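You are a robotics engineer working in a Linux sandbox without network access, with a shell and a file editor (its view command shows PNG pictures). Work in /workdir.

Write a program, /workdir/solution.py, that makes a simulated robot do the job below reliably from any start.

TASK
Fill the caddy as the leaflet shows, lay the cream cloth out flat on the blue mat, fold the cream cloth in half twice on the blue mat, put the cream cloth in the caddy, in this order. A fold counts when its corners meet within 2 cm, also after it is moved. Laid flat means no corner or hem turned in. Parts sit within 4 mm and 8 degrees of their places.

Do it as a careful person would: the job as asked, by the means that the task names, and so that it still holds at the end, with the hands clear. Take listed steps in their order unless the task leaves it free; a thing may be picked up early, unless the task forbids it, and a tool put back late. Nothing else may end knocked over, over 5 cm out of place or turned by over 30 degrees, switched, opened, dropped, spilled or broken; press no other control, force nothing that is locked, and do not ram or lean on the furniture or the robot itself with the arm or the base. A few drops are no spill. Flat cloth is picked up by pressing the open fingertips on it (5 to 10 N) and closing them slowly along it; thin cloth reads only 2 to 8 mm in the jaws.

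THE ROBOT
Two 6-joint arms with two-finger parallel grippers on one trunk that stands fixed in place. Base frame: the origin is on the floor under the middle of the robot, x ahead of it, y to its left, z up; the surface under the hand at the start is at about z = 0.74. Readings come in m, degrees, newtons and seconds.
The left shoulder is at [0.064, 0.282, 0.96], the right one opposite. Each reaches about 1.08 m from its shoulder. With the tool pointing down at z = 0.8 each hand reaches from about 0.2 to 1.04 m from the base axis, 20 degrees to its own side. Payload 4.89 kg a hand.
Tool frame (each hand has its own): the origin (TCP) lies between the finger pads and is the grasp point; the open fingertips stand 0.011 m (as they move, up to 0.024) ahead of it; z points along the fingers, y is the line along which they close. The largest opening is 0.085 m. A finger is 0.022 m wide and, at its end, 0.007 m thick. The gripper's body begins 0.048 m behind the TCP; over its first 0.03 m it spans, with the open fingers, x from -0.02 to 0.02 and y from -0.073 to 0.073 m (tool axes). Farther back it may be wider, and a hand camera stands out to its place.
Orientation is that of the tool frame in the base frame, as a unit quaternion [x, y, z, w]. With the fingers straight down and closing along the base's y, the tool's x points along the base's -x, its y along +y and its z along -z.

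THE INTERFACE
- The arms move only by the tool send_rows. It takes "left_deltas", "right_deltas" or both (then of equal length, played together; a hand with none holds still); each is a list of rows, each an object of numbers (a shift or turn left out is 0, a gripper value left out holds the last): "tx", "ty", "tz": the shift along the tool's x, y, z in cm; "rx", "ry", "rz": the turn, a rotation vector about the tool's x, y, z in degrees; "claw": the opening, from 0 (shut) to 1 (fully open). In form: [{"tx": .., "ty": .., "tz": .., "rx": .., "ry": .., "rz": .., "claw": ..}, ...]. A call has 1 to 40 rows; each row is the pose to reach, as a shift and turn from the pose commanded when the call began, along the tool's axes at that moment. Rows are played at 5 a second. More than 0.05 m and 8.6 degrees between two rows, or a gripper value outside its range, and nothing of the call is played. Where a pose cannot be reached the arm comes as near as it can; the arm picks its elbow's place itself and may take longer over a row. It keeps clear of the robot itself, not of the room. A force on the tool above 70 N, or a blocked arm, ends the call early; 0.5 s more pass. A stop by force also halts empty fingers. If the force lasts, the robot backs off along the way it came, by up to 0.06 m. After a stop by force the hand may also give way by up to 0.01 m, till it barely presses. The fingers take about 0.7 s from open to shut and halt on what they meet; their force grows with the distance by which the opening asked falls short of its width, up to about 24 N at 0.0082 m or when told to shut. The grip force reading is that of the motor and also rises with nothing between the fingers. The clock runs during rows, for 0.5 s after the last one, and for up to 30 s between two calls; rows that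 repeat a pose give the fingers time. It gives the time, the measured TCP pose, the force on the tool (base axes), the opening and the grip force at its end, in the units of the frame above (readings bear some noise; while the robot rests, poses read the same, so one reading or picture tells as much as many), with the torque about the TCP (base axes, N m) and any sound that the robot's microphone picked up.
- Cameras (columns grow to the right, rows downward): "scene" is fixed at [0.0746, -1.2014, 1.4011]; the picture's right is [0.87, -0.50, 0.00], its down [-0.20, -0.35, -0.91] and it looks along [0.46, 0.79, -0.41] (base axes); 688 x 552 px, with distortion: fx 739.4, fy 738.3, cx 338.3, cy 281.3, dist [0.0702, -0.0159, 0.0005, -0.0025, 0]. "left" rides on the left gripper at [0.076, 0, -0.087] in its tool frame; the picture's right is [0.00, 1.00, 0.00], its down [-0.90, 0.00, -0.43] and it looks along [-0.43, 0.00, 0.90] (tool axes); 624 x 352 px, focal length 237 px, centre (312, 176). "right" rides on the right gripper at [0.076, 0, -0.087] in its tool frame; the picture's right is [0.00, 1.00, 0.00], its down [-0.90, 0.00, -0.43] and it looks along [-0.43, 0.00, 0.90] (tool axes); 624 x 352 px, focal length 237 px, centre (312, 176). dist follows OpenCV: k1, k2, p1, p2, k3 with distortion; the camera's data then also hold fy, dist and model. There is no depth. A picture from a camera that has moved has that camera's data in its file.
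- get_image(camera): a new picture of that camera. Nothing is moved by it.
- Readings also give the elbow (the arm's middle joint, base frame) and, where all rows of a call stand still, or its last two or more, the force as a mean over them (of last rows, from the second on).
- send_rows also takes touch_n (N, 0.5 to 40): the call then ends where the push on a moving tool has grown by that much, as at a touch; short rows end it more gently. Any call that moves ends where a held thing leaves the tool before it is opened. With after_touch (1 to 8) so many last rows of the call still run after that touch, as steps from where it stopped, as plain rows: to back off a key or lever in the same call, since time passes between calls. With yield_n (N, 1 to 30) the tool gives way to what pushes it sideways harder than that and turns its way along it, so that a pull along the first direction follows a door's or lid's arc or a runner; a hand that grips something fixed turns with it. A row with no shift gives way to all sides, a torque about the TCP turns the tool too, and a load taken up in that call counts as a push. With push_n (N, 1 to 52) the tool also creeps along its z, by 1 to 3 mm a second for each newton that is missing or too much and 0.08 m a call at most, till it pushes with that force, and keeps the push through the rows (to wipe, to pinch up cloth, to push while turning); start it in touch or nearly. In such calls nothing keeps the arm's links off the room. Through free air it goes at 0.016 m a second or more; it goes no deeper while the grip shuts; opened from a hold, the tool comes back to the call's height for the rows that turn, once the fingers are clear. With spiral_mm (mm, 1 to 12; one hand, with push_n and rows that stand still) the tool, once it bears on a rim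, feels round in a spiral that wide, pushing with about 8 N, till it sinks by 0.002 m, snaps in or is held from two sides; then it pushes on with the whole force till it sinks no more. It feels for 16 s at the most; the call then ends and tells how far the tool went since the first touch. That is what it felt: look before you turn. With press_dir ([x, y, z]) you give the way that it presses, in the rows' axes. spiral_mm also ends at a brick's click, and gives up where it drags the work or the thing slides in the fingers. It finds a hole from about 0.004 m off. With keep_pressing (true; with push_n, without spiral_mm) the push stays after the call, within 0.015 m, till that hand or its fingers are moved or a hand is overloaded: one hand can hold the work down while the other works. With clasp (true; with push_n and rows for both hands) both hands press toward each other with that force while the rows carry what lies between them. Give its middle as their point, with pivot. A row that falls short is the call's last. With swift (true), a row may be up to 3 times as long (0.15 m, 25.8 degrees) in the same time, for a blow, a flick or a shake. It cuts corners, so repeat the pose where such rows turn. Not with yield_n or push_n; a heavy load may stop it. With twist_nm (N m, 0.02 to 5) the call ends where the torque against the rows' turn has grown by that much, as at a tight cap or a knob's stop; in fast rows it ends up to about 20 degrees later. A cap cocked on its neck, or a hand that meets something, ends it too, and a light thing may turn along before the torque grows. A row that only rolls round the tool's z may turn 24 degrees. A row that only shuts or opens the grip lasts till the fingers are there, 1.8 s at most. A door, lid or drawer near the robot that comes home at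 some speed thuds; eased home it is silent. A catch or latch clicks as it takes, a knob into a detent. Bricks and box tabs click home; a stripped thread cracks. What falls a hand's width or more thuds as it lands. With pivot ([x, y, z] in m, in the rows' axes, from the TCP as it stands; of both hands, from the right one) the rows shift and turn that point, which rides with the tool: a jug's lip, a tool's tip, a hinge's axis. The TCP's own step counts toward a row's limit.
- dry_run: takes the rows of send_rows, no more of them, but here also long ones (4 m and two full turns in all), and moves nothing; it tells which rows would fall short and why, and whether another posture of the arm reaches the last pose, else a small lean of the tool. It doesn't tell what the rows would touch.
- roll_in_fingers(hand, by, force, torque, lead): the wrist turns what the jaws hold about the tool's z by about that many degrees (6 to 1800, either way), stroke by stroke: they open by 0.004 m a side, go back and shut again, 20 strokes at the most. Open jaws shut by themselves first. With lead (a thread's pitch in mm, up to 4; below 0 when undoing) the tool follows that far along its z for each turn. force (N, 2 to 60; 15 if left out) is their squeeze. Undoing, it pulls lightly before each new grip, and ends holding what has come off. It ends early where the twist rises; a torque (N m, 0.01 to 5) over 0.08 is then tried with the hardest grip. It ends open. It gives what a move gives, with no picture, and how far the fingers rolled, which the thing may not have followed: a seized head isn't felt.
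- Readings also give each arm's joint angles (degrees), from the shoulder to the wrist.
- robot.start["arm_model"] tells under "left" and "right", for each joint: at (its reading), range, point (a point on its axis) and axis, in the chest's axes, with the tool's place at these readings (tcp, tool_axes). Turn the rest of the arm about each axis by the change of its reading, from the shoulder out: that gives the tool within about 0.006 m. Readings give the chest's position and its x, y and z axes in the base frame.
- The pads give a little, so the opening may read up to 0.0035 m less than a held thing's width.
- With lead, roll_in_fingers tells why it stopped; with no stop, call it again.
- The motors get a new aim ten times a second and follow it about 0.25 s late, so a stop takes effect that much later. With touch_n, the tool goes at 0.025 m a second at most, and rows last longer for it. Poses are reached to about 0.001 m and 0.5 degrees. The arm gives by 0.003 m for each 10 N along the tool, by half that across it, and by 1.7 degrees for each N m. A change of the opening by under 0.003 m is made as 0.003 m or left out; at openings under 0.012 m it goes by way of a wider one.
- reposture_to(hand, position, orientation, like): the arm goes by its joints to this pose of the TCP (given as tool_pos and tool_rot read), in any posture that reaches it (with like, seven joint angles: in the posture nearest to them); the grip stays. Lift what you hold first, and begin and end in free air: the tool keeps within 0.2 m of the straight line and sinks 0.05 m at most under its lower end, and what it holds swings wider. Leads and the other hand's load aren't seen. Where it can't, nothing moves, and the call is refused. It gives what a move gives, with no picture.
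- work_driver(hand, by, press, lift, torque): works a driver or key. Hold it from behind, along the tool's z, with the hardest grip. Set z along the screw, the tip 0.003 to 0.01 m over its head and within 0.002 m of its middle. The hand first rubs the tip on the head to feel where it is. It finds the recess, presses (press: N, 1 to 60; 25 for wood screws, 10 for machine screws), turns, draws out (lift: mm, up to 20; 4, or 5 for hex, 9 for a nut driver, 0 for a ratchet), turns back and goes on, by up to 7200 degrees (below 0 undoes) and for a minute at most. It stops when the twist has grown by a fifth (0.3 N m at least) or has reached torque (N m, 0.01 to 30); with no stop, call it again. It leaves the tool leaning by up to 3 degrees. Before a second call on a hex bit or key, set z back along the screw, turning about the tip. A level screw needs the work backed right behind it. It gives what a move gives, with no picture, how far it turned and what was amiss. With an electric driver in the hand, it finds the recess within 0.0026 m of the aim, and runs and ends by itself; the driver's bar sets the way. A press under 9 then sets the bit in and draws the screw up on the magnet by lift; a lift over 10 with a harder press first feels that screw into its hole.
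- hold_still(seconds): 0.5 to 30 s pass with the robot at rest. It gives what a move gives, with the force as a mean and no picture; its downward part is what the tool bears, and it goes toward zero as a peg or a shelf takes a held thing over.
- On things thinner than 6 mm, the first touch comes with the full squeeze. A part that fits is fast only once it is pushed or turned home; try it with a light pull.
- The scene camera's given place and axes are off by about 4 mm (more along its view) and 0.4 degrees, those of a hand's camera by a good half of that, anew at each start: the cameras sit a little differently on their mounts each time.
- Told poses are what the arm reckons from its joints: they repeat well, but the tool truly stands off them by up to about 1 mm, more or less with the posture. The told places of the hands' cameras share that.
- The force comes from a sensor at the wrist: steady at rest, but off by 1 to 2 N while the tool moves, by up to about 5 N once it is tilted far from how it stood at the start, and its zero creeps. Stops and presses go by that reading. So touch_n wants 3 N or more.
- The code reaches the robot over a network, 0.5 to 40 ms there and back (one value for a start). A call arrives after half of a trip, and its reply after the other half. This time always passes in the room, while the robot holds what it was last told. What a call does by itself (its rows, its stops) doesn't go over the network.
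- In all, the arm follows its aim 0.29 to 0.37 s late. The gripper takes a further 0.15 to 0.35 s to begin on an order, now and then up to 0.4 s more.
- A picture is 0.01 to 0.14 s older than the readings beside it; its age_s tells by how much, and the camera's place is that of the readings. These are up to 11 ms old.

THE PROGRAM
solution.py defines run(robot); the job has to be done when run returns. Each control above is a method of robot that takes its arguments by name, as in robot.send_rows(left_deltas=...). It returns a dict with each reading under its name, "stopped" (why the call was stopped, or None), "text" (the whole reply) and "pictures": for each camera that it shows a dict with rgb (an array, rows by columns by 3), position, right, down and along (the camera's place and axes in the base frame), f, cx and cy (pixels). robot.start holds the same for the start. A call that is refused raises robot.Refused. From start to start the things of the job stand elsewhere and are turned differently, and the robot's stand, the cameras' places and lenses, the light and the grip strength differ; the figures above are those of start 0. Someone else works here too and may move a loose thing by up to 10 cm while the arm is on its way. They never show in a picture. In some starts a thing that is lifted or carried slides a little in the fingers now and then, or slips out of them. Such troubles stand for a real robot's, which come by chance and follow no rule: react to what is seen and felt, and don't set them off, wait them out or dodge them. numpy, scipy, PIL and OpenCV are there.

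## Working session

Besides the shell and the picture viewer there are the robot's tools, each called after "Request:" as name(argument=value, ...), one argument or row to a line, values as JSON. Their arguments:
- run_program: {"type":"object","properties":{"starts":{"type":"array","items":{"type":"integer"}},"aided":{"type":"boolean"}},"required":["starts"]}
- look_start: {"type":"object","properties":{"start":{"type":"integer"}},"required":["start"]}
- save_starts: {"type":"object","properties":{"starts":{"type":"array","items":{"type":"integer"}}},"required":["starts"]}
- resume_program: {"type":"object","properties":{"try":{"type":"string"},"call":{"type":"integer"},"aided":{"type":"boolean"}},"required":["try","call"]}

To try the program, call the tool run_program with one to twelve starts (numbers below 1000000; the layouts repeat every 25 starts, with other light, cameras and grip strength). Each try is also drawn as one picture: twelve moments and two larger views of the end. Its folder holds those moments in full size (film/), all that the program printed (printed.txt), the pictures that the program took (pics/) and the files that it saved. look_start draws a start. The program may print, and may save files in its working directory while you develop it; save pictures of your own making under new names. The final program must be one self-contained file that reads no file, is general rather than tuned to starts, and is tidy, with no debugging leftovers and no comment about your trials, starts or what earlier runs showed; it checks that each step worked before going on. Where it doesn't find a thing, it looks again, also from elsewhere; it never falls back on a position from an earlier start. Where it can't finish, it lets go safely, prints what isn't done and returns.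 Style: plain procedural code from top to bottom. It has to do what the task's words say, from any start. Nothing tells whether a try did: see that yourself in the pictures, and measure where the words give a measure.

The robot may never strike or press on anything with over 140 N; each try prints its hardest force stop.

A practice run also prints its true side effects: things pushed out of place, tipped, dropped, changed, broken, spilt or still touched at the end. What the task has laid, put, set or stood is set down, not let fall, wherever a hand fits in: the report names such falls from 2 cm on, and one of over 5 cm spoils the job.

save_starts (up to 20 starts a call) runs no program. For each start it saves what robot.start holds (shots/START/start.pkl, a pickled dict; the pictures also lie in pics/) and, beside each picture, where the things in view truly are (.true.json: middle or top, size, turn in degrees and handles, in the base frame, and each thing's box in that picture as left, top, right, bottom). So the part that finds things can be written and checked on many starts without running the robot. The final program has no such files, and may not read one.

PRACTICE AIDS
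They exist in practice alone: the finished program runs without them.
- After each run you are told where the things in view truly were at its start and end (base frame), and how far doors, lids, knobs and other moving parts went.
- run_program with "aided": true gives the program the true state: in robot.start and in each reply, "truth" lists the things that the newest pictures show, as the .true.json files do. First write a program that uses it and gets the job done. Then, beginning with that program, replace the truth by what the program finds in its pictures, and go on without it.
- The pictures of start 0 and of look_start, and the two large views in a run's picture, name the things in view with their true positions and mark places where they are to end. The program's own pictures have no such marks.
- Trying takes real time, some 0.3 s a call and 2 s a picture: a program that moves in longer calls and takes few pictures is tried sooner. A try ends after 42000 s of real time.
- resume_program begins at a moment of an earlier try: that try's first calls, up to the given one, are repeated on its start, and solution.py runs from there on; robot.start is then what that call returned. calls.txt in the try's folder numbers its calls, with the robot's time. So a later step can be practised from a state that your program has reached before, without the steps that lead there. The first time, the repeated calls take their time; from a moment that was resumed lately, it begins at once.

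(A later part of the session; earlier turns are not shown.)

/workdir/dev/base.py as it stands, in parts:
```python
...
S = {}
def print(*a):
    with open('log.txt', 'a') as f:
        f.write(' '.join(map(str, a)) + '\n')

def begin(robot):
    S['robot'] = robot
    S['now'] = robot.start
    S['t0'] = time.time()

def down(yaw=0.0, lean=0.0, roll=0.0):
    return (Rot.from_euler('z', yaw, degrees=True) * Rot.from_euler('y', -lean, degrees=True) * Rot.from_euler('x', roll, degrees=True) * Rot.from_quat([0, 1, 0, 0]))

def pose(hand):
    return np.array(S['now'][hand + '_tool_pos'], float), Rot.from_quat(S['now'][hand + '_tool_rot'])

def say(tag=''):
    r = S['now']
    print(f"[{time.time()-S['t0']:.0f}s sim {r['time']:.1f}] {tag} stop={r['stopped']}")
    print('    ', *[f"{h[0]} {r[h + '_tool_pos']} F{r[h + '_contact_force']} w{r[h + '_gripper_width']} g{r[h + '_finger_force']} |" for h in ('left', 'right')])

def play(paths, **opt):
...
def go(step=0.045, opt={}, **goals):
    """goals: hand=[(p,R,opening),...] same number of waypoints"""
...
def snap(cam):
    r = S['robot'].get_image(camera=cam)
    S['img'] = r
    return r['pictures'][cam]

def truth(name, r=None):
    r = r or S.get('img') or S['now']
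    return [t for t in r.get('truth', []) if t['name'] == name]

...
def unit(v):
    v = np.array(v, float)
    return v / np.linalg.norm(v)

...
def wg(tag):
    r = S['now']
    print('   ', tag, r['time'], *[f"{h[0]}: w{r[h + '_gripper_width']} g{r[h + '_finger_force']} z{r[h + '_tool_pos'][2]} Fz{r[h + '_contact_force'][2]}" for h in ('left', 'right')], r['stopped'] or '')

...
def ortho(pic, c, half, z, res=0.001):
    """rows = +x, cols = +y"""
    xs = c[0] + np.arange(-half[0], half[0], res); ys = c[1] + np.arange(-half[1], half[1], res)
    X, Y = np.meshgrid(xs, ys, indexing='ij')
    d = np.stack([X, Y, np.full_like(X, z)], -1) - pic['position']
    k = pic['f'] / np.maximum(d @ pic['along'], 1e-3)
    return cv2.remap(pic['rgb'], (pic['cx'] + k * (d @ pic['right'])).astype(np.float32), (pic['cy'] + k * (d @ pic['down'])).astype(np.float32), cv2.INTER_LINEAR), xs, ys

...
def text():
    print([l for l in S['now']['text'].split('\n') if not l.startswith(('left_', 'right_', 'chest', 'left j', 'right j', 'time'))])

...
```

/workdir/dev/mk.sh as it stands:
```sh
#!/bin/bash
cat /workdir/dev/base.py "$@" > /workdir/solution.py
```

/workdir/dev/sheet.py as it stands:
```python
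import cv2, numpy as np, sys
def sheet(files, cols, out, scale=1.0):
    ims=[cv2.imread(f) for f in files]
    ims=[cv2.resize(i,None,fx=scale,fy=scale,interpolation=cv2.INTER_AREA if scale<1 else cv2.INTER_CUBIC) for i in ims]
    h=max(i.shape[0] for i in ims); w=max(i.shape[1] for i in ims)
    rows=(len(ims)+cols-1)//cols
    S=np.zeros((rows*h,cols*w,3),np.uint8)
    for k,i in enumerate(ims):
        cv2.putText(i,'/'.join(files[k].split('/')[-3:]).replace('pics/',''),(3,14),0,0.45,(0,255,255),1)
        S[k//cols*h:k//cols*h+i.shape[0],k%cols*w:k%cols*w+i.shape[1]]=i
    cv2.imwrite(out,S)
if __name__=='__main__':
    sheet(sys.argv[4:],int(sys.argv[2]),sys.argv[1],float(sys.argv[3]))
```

View /workdir/view/a.png

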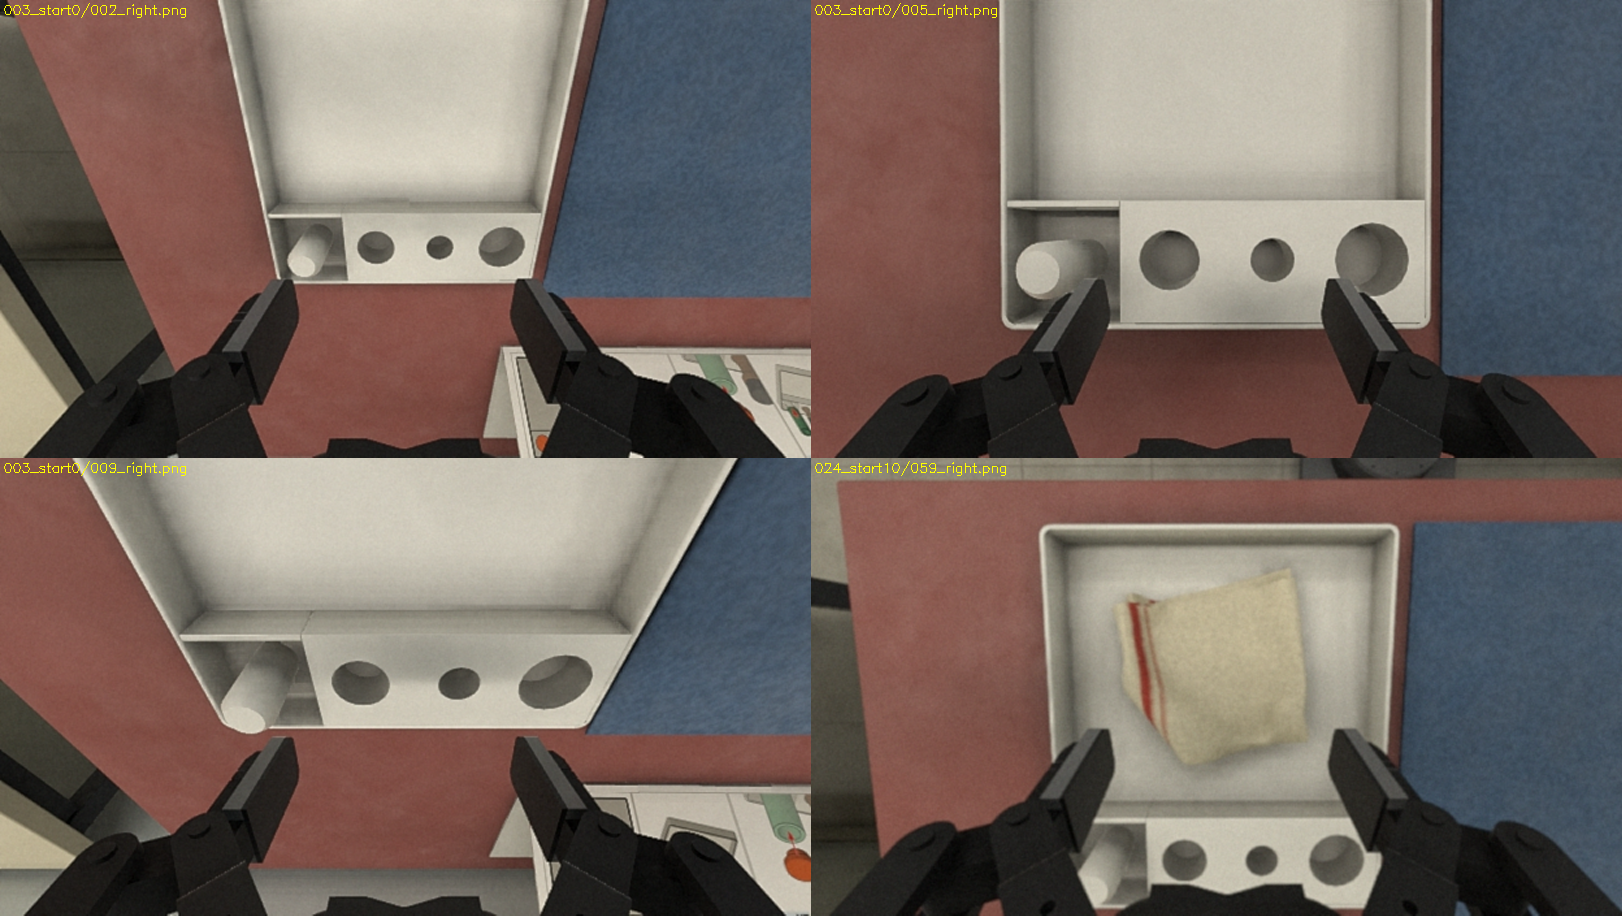

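View /workdir/start0/pics/000_scene.png

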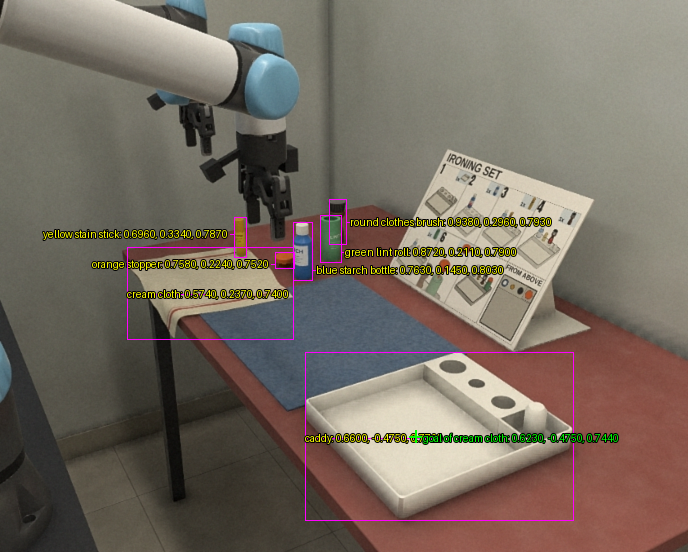

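```bash
cd /workdir; cat runs/003_start0/pics/005_right.json; cat > dev/pic.py <<'E'
import json, cv2, numpy as np
def load(f):
    j = json.load(open(f.replace('.png', '.json')))
    j = j.get('camera', j) if isinstance(j.get('camera'), dict) else j
    p = {k: (np.array(v, float) if isinstance(v, list) else v) for k, v in j.items()}
    p['rgb'] = cv2.imread(f)[..., ::-1].copy()
    return p
E
python3 - <<'E'
import sys; sys.path.insert(0,'dev')
from pic import *
from base import floor_xy, ortho
import builtins
P=[load(f'runs/003_start0/pics/{n}_right.png') for n in ('002','005','009')]
rows=[]
for z in (0.768,0.772,0.776,0.804):
    ims=[ortho(p,(0.77,-0.475),(0.05,0.14),z,0.0005)[0] for p in P]
    rows.append(np.stack([i.mean(-1) for i in ims],-1).astype(np.uint8))
cv2.imwrite('view/a.png',np.vstack([np.hstack(rows[:2]),np.hstack(rows[2:])]))
for p in P: builtins.print(p['position'],p['f'])
E
```

```text
{"position": [0.7478, -0.4753, 0.9604], "right": [-0.0006, 1.0, -0.001], "down": [0.9999, 0.0006, 0.0129], "along": [0.0129, -0.001, -0.9999], "f": 236.9, "cx": 312.0, "cy": 176.0, "age_s": 0.03}[ 0.6249 -0.4758  1.0371] 236.9
[ 0.7478 -0.4753  0.9604] 236.9
[ 0.6439 -0.4749  0.9243] 236.9
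```

View /workdir/view/a.png

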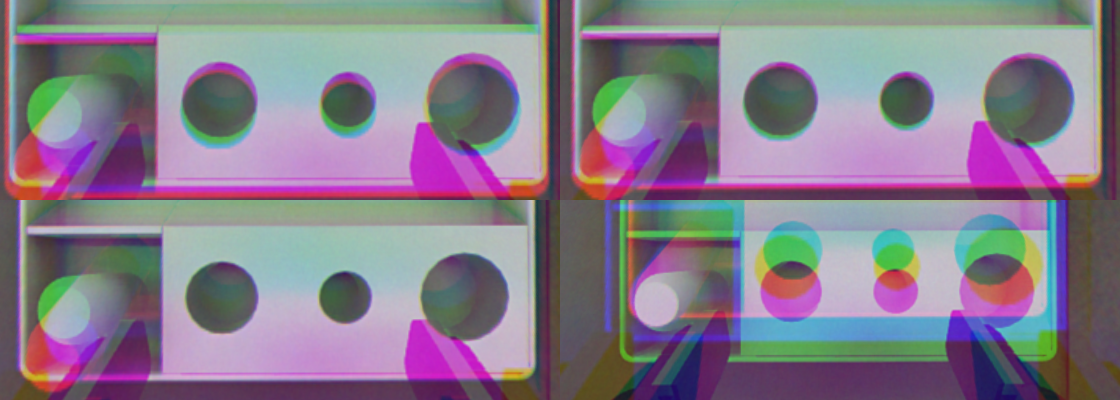

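```bash
cd /workdir
ls runs/003_start0/pics/*.png | xargs -n1 basename | tr '\n' ' '; python3 - <<'E'
import json,glob,numpy as np
for s in range(25):
    T={}
    for c in ('scene','left','right'):
        for t in json.load(open(f'shots/{s}/pics/000_{c}.true.json'))['things']:
            T[t['name']+('T' if 'top' in t else '')]=t
    m=np.array(T['blue matT']['top'][:2])
    N=['blue starch bottle','yellow stain stick','round clothes brush','green lint roll','orange stopper']
    P=np.array([T[n]['centre'][:2] if n in T else [np.nan]*2 for n in N])
    D=np.linalg.norm(P[:,None]-P,axis=2)+np.eye(5)
    print(s,m,' '.join(f"({p[0]:.2f},{p[1]:.2f}|{np.linalg.norm(p-[.06,.42]):.2f}|{int(np.nanmin(d)*1000) if not np.isnan(p[0]) else 0})" for p,d in zip(P,D)),[T[n]['tilt'] for n in N if n in T], T['leaflet']['centre'][:2] if 'leaflet' in T else '')
E
```

```text
000_left.png 000_right.png 000_scene.png 002_right.png 003_left.png 005_right.png 006_left.png 009_right.png 010_left.png 012_right.png 013_left.png 014_scene.png 0 [ 0.675 -0.105] (0.76,0.14|0.75|79) (0.70,0.33|0.64|126) (0.94,0.30|0.89|107) (0.87,0.21|0.84|107) (0.76,0.22|0.72|79) [0, 1, 0, 0, 0] 
1 [ 0.675 -0.005] (0.76,0.37|0.71|85) (0.90,0.24|0.86|60) (0.96,0.23|0.92|60) (0.91,0.46|0.85|116) (0.85,0.36|0.79|85) [0, 0, 0, 0, 0] 
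2 [ 0.725 -0.055] (0.78,0.31|0.72|117) (0.88,0.38|0.82|121) (0.86,0.23|0.83|117) (1.04,0.26|0.99|172) (0.70,0.45|0.64|157) [0, 0, 0, 0, 0] 
3 [ 0.725 -0.055] (0.95,0.14|0.94|132) (0.86,0.25|0.82|75) (0.65,0.44|0.59|226) (0.84,0.32|0.78|75) (0.94,0.28|0.89|84) [0, 0, 0, 0, 0] 
4 [ 0.675 -0.055] (0.72,0.27|0.67|92) (0.93,0.38|0.87|108) (0.80,0.23|0.76|92) (0.86,0.30|0.81|92) (0.74,0.38|0.68|107) [0, 0, 0, 0, 0] 
5 [ 0.625 -0.105] (0.74,0.17|0.73|79) (0.76,0.25|0.72|64) (0.69,0.24|0.66|64) (0.80,0.33|0.75|89) (0.67,0.32|0.62|89) [0, 0, 0, 0, 0] [0.961, -0.025]
6 [ 0.775 -0.055] (1.03,0.23|0.99|73) (0.81,0.38|0.76|140) (0.96,0.24|0.92|73) (0.95,0.36|0.90|115) (0.82,0.23|0.78|141) [0, 0, 0, 0, 0] 
7 [ 0.675 -0.105] (0.77,0.26|0.73|97) (0.76,0.40|0.70|88) (0.85,0.40|0.79|88) (0.73,0.17|0.72|97) (0.87,0.22|0.83|103) [0, 0, 0, 0, 0] [1.021, -0.072]
8 [ 0.625 -0.155] (0.69,0.08|0.72|148) (0.71,0.29|0.66|85) (0.64,0.35|0.59|85) (0.85,0.27|0.81|109) (0.76,0.21|0.73|98) [0, 0, 2, 0, 0] [0.953, -0.189]
9 [ 0.725 -0.155] (0.92,0.10|0.92|113) (0.78,0.08|0.80|72) (0.83,0.22|0.79|75) (0.82,0.14|0.81|72) (0.92,0.24|0.87|89) [0, 0, 0, 0, 0] 
10 [ 0.675 -0.105] (0.94,0.31|0.88|86) (0.97,0.06|0.98|104) (0.96,0.16|0.94|104) (0.85,0.29|0.80|81) (0.83,0.21|0.80|81) [0, 0, 0, 0, 0] 
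11 [ 0.625 -0.155] (0.77,0.12|0.77|78) (0.83,0.08|0.84|78) (0.82,0.29|0.77|73) (0.74,0.29|0.70|73) (0.68,0.19|0.66|111) [0, 0, 0, 0, 0] 
12 [ 0.675 -0.055] (0.74,0.28|0.70|82) (0.72,0.20|0.70|82) (0.92,0.40|0.86|92) (0.83,0.38|0.77|92) (nan,nan|nan|0) [0, 0, 0, 0] 
13 [ 0.625 -0.105] (0.73,0.42|0.67|133) (0.93,0.23|0.89|178) (0.88,0.06|0.90|172) (0.75,0.17|0.73|119) (0.75,0.28|0.71|119) [0, 0, 0, 0, 0] [0.963, -0.24]
14 [ 0.675 -0.055] (0.95,0.27|0.90|93) (0.71,0.39|0.65|78) (0.72,0.31|0.67|78) (0.86,0.30|0.81|93) (0.77,0.22|0.74|99) [0, 3, 2, 0, 0] 
15 [ 0.675 -0.105] (0.71,0.34|0.66|101) (0.89,0.14|0.88|120) (0.69,0.44|0.63|101) (0.85,0.29|0.80|121) (0.78,0.18|0.76|120) [0, 0, 0, 0, 0] 
16 [ 0.625 -0.155] (0.67,0.18|0.65|80) (0.90,0.14|0.89|85) (0.69,0.11|0.71|80) (0.82,0.16|0.80|85) (0.67,0.36|0.62|177) [0, 0, 0, 0, 0] [0.971, -0.317]
17 [0.675 0.045] (0.80,0.31|0.75|126) (0.89,0.20|0.86|117) (0.73,0.41|0.67|116) (0.98,0.28|0.93|117) (0.81,0.49|0.75|116) [0, 0, 0, 0, 0] 
18 [ 0.775 -0.105] (0.94,0.14|0.93|99) (0.89,0.35|0.83|68) (0.90,0.27|0.85|87) (0.96,0.35|0.90|68) (0.85,0.17|0.83|99) [0, 0, 0, 0, 0] 
19 [ 0.675 -0.005] (0.74,0.34|0.68|111) (0.88,0.41|0.82|69) (0.85,0.48|0.80|69) (0.92,0.26|0.88|96) (0.85,0.32|0.79|95) [0, 0, 0, 0, 0] 
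20 [0.725 0.045] (0.93,0.28|0.88|88) (0.84,0.35|0.78|62) (1.02,0.30|0.96|88) (0.86,0.46|0.80|113) (0.78,0.33|0.72|62) [0, 0, 0, 0, 0] 
21 [ 0.625 -0.105] (0.93,0.17|0.91|98) (0.77,0.44|0.71|177) (0.70,0.22|0.67|223) (0.96,0.08|0.96|98) (0.59,0.42|0.54|177) [0, 0, 0, 0, 0] [0.954, -0.219]
22 [ 0.625 -0.155] (0.72,0.12|0.73|74) (0.72,0.19|0.70|74) (0.73,0.27|0.69|76) (0.91,0.00|0.95|168) (0.82,0.14|0.81|102) [0, 0, 0, 0, 0] 
23 [ 0.675 -0.155] (0.88,0.11|0.88|120) (0.76,0.11|0.76|92) (0.84,0.23|0.80|70) (0.76,0.27|0.72|66) (0.78,0.20|0.75|66) [0, 0, 0, 0, 0] [0.978, -0.303]
24 [ 0.625 -0.055] (0.93,0.24|0.89|156) (0.76,0.44|0.70|110) (0.80,0.33|0.75|99) (0.71,0.35|0.65|99) (0.71,0.21|0.69|141) [0, 0, 0, 0, 0] [0.95, -0.187]
```

```bash
cd /workdir; python3 dev/sheet.py view/a.png 2 1.35 runs/003_start0/pics/0{03_left,06_left,10_left,13_left,12_right}.png
```

```text
(no output)
```

View /workdir/view/a.png

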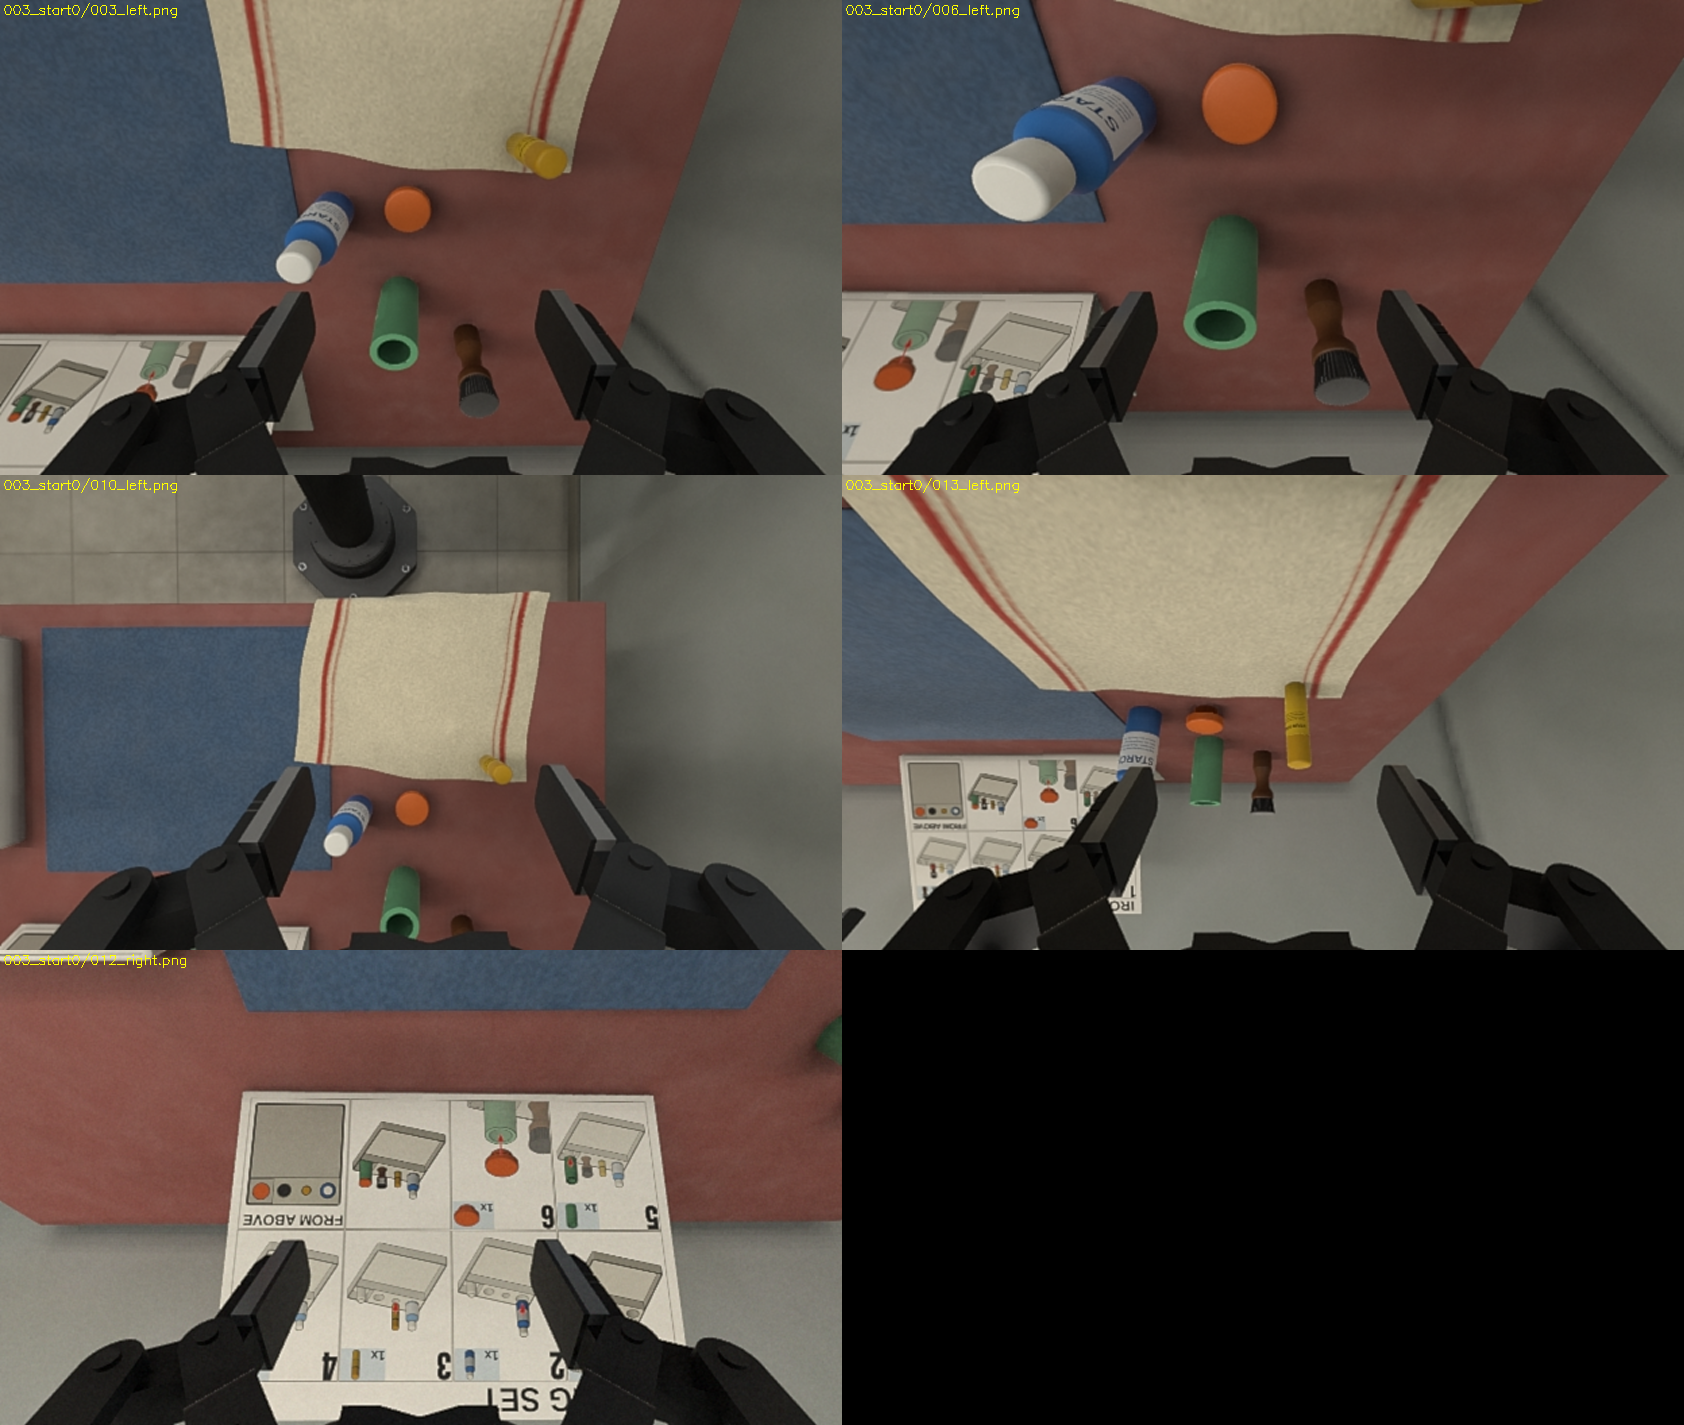

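```bash
cd /workdir; python3 - <<'E'
import pickle,numpy as np
for s in (0,7,13):
    d=pickle.load(open(f'shots/{s}/start.pkl','rb'))
    if s==0:
        print(d.keys())
        for h in ('left','right'):
            print(h,d['arm_model'][h])
    print(s,d['chest position'],d['chest axes'],d['left_tool_pos'],d['right_tool_pos'],d['arm_model']['left']['joints'][0] if 'joints' in d['arm_model']['left'] else '')
for s in range(40):
    d=pickle.load(open(f'shots/{s}/start.pkl','rb'))
    print(s,d['chest position'],d['left_tool_pos'],d['right_tool_pos'],round(d['pictures']['left']['f']),round(d['pictures']['right']['f']),d['pictures']['left']['rgb'].shape[:2],d['pictures']['left'].get('dist'),d['pictures']['right'].get('dist'), end=' ; ' if s%2==0 else '\n') if s<14 else 0
E
```

```text
dict_keys(['stopped', 'text', 'time', 'left_tool_pos', 'left_tool_rot', 'left_contact_force', 'left_torque', 'left_gripper_width', 'left_finger_force', 'left_joint angles', 'left_elbow', 'right_tool_pos', 'right_tool_rot', 'right_contact_force', 'right_torque', 'right_gripper_width', 'right_finger_force', 'right_joint angles', 'right_elbow', 'chest position', 'chest axes', 'pictures', 'arm_model'])
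left {'at': [-1.88, 8.45, 0.0, 98.78, 107.25, 89.99, -1.86], 'range': [[-170.0, 170.0], [-95.0, 112.0], [0.0, 0.0], [2.0, 164.0], [-66.0, 273.0], [-170.0, 170.0], [-175.0, 175.0]], 'point': [[0.06, 0.42, 0.0], [0.0645, 0.2821, 0.0], [0.0645, 0.2821, 0.0], [0.1226, 0.4151, 0.4204], [0.4968, 0.4273, 0.3043], [0.501, 0.3004, 0.3043], [0.601, 0.3037, 0.2043]], 'axis': [[0.0, 0.0, -1.0], [-0.0328, 0.9995, 0.0], [0.0, 0.0, 0.0], [-0.0328, 0.9995, 0.0], [0.0328, -0.9995, 0.0], [0.9995, 0.0328, 0.0003], [-0.0003, 0.0002, 1.0]], 'slides': [False, False, False, False, False, False, False], 'tcp': [0.601, 0.3036, 0.0623], 'tool_axes': [[-1.0, -0.0004, -0.0003], [-0.0004, 1.0, -0.0002], [0.0003, -0.0002, -1.0]]}
right {'at': [11.67, 5.17, 0.0, 104.93, 110.06, 90.0, 11.64], 'range': [[-170.0, 170.0], [-95.0, 112.0], [0.0, 0.0], [2.0, 164.0], [-66.0, 273.0], [-170.0, 170.0], [-175.0, 175.0]], 'point': [[0.06, -0.42, 0.0], [0.0321, -0.2849, 0.0], [0.0321, -0.2849, 0.0], [0.0961, -0.4054, 0.4233], [0.4566, -0.3309, 0.2885], [0.4309, -0.2066, 0.2885], [0.5288, -0.1864, 0.1884]], 'axis': [[0.0, 0.0, 1.0], [-0.2023, 0.9793, 0.0], [0.0, 0.0, 0.0], [-0.2023, 0.9793, 0.0], [0.2023, -0.9793, 0.0], [-0.9793, -0.2023, 0.0007], [-0.0007, -0.0001, -1.0]], 'slides': [False, False, False, False, False, False, False], 'tcp': [0.5287, -0.1864, 0.0464], 'tool_axes': [[-1.0, -0.0006, 0.0007], [-0.0006, 1.0, -0.0001], [-0.0007, -0.0001, -1.0]]}
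0 [0.0001, 0.0, 0.9601] [[1.0, 0.0, 0.0], [0.0, 1.0, 0.0], [0.0, 0.0, 1.0]] [0.6011, 0.3037, 1.0223] [0.5288, -0.1865, 1.0062] 
7 [0.0001, 0.0001, 0.96] [[1.0, 0.0, 0.0], [0.0, 1.0, 0.0], [0.0, 0.0, 1.0]] [0.6738, 0.3932, 1.0386] [0.6615, -0.2536, 0.9861] 
13 [0.0001, 0.0, 0.96] [[1.0, 0.0, 0.0], [0.0, 1.0, 0.0], [0.0, 0.0, 1.0]] [0.5529, 0.2177, 1.0761] [0.7054, -0.3115, 1.0305] 
0 [0.0001, 0.0, 0.9601] [0.6011, 0.3037, 1.0223] [0.5288, -0.1865, 1.0062] 237 237 (352, 624) None None ; 1 [0.0001, -0.0001, 0.9599] [0.5391, 0.3815, 1.0532] [0.5359, -0.1645, 1.0311] 237 237 (352, 624) None None
2 [-0.0, -0.0, 0.9601] [0.5438, 0.3052, 1.0665] [0.6177, -0.1052, 1.0059] 237 237 (352, 624) None None ; 3 [0.0001, -0.0002, 0.96] [0.5643, 0.2955, 1.0642] [0.5693, -0.205, 1.0848] 237 237 (352, 624) None None
4 [-0.0, 0.0001, 0.9599] [0.6364, 0.4322, 1.0934] [0.5424, -0.1404, 1.0669] 237 237 (352, 624) None None ; 5 [0.0, 0.0001, 0.9598] [0.5438, 0.3277, 1.0322] [0.6259, -0.1978, 1.0716] 237 237 (352, 624) None None
6 [-0.0002, -0.0001, 0.9598] [0.6894, 0.4038, 1.0534] [0.5809, -0.2094, 1.0038] 237 237 (352, 624) None None ; 7 [0.0001, 0.0001, 0.96] [0.6738, 0.3932, 1.0386] [0.6615, -0.2536, 0.9861] 237 237 (352, 624) None None
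8 [-0.0001, -0.0002, 0.9599] [0.5552, 0.258, 1.0554] [0.6723, -0.3264, 1.014] 237 237 (352, 624) None None ; 9 [-0.0001, 0.0, 0.9599] [0.6965, 0.2511, 1.0198] [0.5535, -0.2177, 1.0299] 237 237 (352, 624) None None
10 [0.0001, 0.0001, 0.9602] [0.381, 0.6312, 1.0176] [0.6215, -0.2905, 1.0729] 237 237 (352, 624) None None ; 11 [0.0, 0.0001, 0.9599] [0.6085, 0.2227, 0.998] [0.5713, -0.228, 1.0366] 237 237 (352, 624) None None
12 [0.0001, -0.0001, 0.96] [0.5202, 0.2944, 0.9893] [0.5558, -0.0705, 1.0759] 237 237 (352, 624) None None ; 13 [0.0001, 0.0, 0.96] [0.5529, 0.2177, 1.0761] [0.7054, -0.3115, 1.0305] 237 237 (352, 624) None None
```

```bash
cd /workdir
python3 dev/sheet.py view/a.png 5 0.52 $(for s in $(seq 0 39); do echo shots/$s/pics/000_left.png; done)
```

```text
(no output)
```

View /workdir/view/a.png

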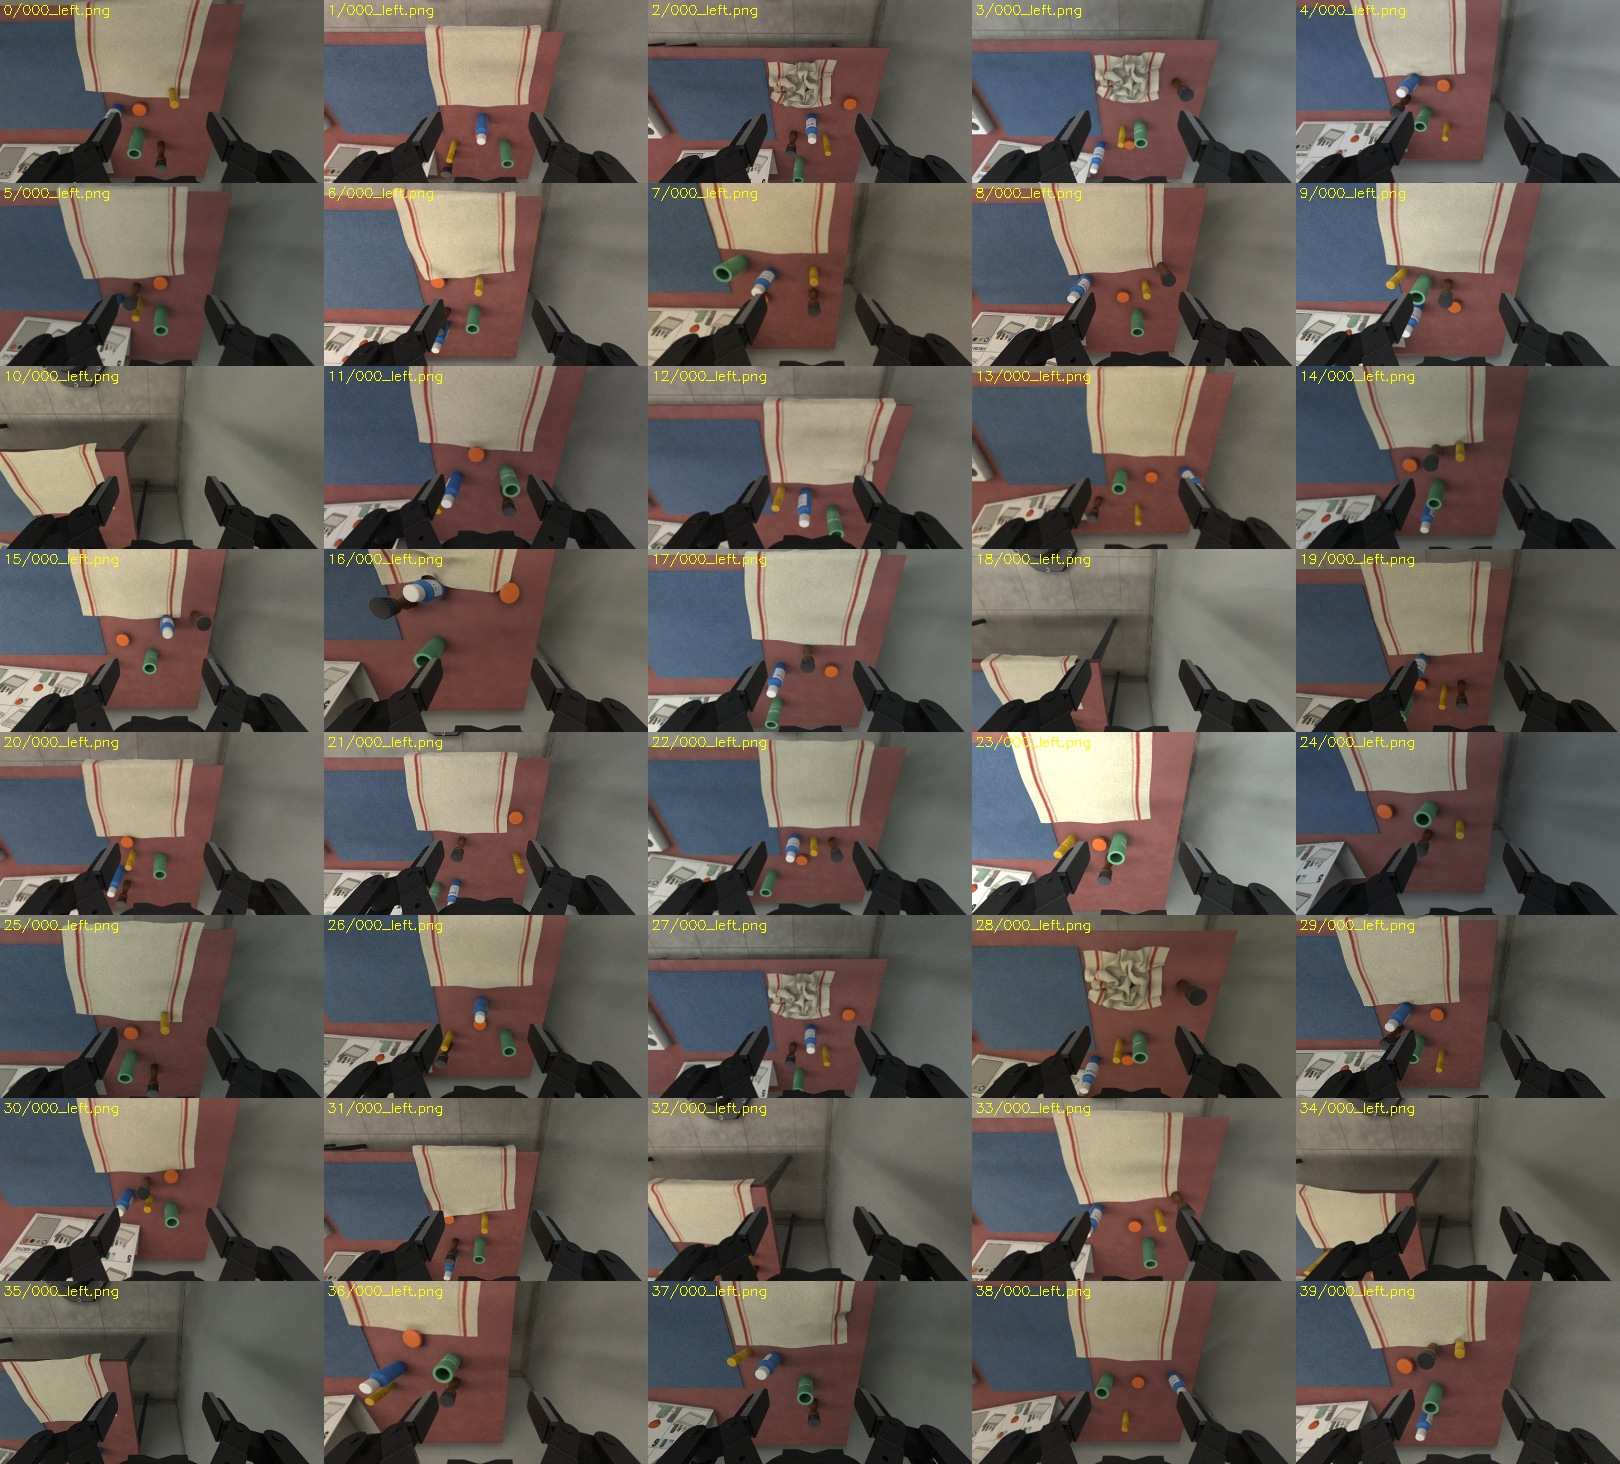

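```bash
cd /workdir
cat > dev/e20.py <<'E'

PARTS = [('blue starch bottle', 0.126, 0.021, 0.084), ('yellow stain stick', 0.092, 0.012, 0.075), ('round clothes brush', 0.106, 0.02, 0.085), ('green lint roll', 0.1, 0.023, 0.08), ('orange stopper', 0.025, 0.0235, 0.035)]

def slack(hand, p, R):
    z = R.apply([0, 0, 1])
    q = np.array(p) - 0.242 * z - [0.06, 0.42 if hand == 'left' else -0.42, 0.96]
    r = np.hypot(*q[:2])
    a = np.arctan2(q[1], q[0]) + np.arcsin(0.133 / r) * (1 if hand == 'left' else -1)
    out, side = np.array([np.cos(a), np.sin(a), 0]), np.array([-np.sin(a), np.cos(a), 0])
    u = unit(np.cross(z, side))
    q = q - side * (q @ side) - 0.1 * u
    return 0.817 - np.linalg.norm(q)

def plan_grasp(p, k, others):
    name, h, r, gz = PARTS[k]
    w = 2 * r + 0.024
    pts = np.array([[x, s * y, z] for s in (-1, 1) for x in (-0.011, 0.011) for y, z in ((w / 2 + 0.008, 0.02), (w / 2 + 0.016, -0.015), (w / 2 + 0.03, -0.035), (0.073, -0.05))] + [[x, 0, -0.06] for x in (-0.035, 0.035)] + [[0.085, y, -0.075] for y in (-0.03, 0, 0.03)])
    best = None
    for yaw in range(-120, 91, 10):
        for lean in (0, 15, 30, 40, -15, -30):
            R = down(yaw, lean)
            g = np.array([*p[:2], 0.74 + gz])
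            sl = min(slack('left', g + [0, 0, dz], R) for dz in (0, 0.14))
            Q = g + R.apply(pts)
            cl = min([0.02] + [max(np.linalg.norm(q[:2] - o[:2]) - PARTS[j][2], q[2] - 0.74 - PARTS[j][1]) for j, o in others.items() for q in Q])
            s = min(sl, 0.02) * 3 + cl - abs(lean) * 0.0002 - abs(yaw) * 0.00002
            if best is None or s > best[0]:
                best = s, yaw, lean, sl, cl
    print('   grasp', np.round(best, 3))
    return down(best[1], best[2]), w

def where(name, cam):
    snap(cam)
    t = [t for t in truth(name) if 'centre' in t]
    if t:
        print('   ', name, t[0]['centre'], 'tilt', t[0]['tilt'], 'yaw', t[0]['yaw'], t[0]['foot_top_z'])
        return np.array(t[0]['centre'])

def run(robot):
    begin(robot)
    go(left=([0.74, 0.25, 1.06], down(0, -10), 0.085), right=([0.70, -0.25, 1.06], down(0, -20), 0.085))
    snap('right'); m = np.array(truth('blue mat')[0]['top']); c = where('caddy', 'right')
    snap('left')
    pos = {k: np.array(truth(P[0])[0]['centre']) for k, P in enumerate(PARTS) if truth(P[0])}
    go(left=([0.80, 0.25, 1.02], down(0, 10), 0.085), right=([c[0] + 0.11, c[1], 0.92], down(90, -10), 0.085))
    snap('right'); snap('left')
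    pos.update({k: np.array(truth(P[0])[0]['centre']) for k, P in enumerate(PARTS) if truth(P[0])})
    relay = np.array([m[0] - 0.08, m[1], 0.744])
    for k, (name, h, r, gz) in enumerate(PARTS):
        if k not in pos:
            break
        say(name)
        for _ in range(3):
            p = pos[k]
            R, w = plan_grasp(p, k, {j: pos[j] for j in pos if j > k})
            go(left=[([*pose('left')[0][:2], 0.97], None, w), ([*p[:2], 0.95], R, w), ([*p[:2], 0.915 if k < 4 else 0.82], R, w)])
            q = where(name, 'left')
            if q is None: return
            pos[k] = q
            if np.linalg.norm(q - p) < 0.004: break
            print('   MOVED', q - p)
        g = np.array([*p[:2], p[2] - h / 2 + gz])
        go(left=[(g, R, w), (g, R, 0), (g, R, 0), (g, R, 0)], step=0.02); wg('left grip')
        up = 0.13 if k < 3 else 0.03
        go(left=[(g + [0, 0, up], R), ([*relay[:2], g[2] + up], R), (relay + [0, 0, gz + 0.02], R)], step=0.03); wg('carried'); text()
        q = where(name, 'left')
        if q is None or S['now']['left_gripper_width'] < 0.01 or S['now']['stopped']:
            S['now'] = robot.hold_still(seconds=2); snap('left'); snap('scene')
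            return
        go(left=(relay + [0, 0, gz - 0.006], R), step=0.004, opt=dict(touch_n=3)); wg('set')
        t = pose('left')[0]
        go(left=[(t, R, w)] * 3 + [([*t[:2], 0.93], R), ([m[0] - 0.05, m[1] + 0.3, 0.97], R)], step=0.03)
        R = down(90)
        go(right=[([*pose('right')[0][:2], 0.97], R, w), ([*relay[:2], 0.95], R, w), ([*relay[:2], 0.744 + h + 0.05], R, w)])
        p = where(name, 'right')
        g = np.array([*p[:2], 0.744 + gz])
        go(right=[([*p[:2], pose('right')[0][2]], R), (g, R, w), (g, R, 0), (g, R, 0), (g, R, 0)], step=0.02); wg('right grip')
        hole = c[:2] + [0.11, (0.093, 0.031, -0.031, -0.093, -0.093)[k]]
        mouth = (0.776, 0.776, 0.776, 0.804, 0.844)[k]
        go(right=[(g + [0, 0, mouth - 0.744 + 0.02], R), ([hole[0] - 0.08, hole[1], mouth + gz + 0.02], R), ([*hole, mouth + gz + 0.015], R)], step=0.03); wg('carried'); text()
        q = where(name, 'right')
        if q is None or S['now']['right_gripper_width'] < 0.01 or S['now']['stopped']:
            S['now'] = robot.hold_still(seconds=2); snap('right'); snap('scene')
            return
        c = [np.array(t['centre']) for t in truth('caddy') if 'centre' in t][0]
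        hole = c[:2] + [0.11, (0.093, 0.031, -0.031, -0.093, -0.093)[k]]
        t = np.array([*(pose('right')[0][:2] + hole - q[:2]), mouth + gz + 0.006])
        go(right=(t, R)); snap('right')
        seat = (0.744, 0.744, 0.744, 0.744, 0.831)[k] + gz
        go(right=([*t[:2], seat - 0.004], R), step=0.005, opt=dict(touch_n=6)); wg('touch'); print('    above seat', pose('right')[0][2] - seat, S['now']['right_contact_force'], S['now']['right_torque']); text()
        if pose('right')[0][2] - seat > (0.02 if k < 4 else 0.011):
            play(dict(right=[(*pose('right'), None)] * 3), push_n=12, spiral_mm=4); wg('spiral'); text()
        play(dict(right=[(*pose('right'), None)] * 8), push_n=20); wg('push'); text()
        where(name, 'right')
        t = pose('right')[0]
        go(right=[(t + [0, 0, 0.003], R, w)] * 3 + [([*t[:2], 0.94], R)], step=0.03)
        where(name, 'right'); print(truth('caddy')[-1])
    say('end')
E
dev/mk.sh dev/e20.py
```

```text
(no output)
```

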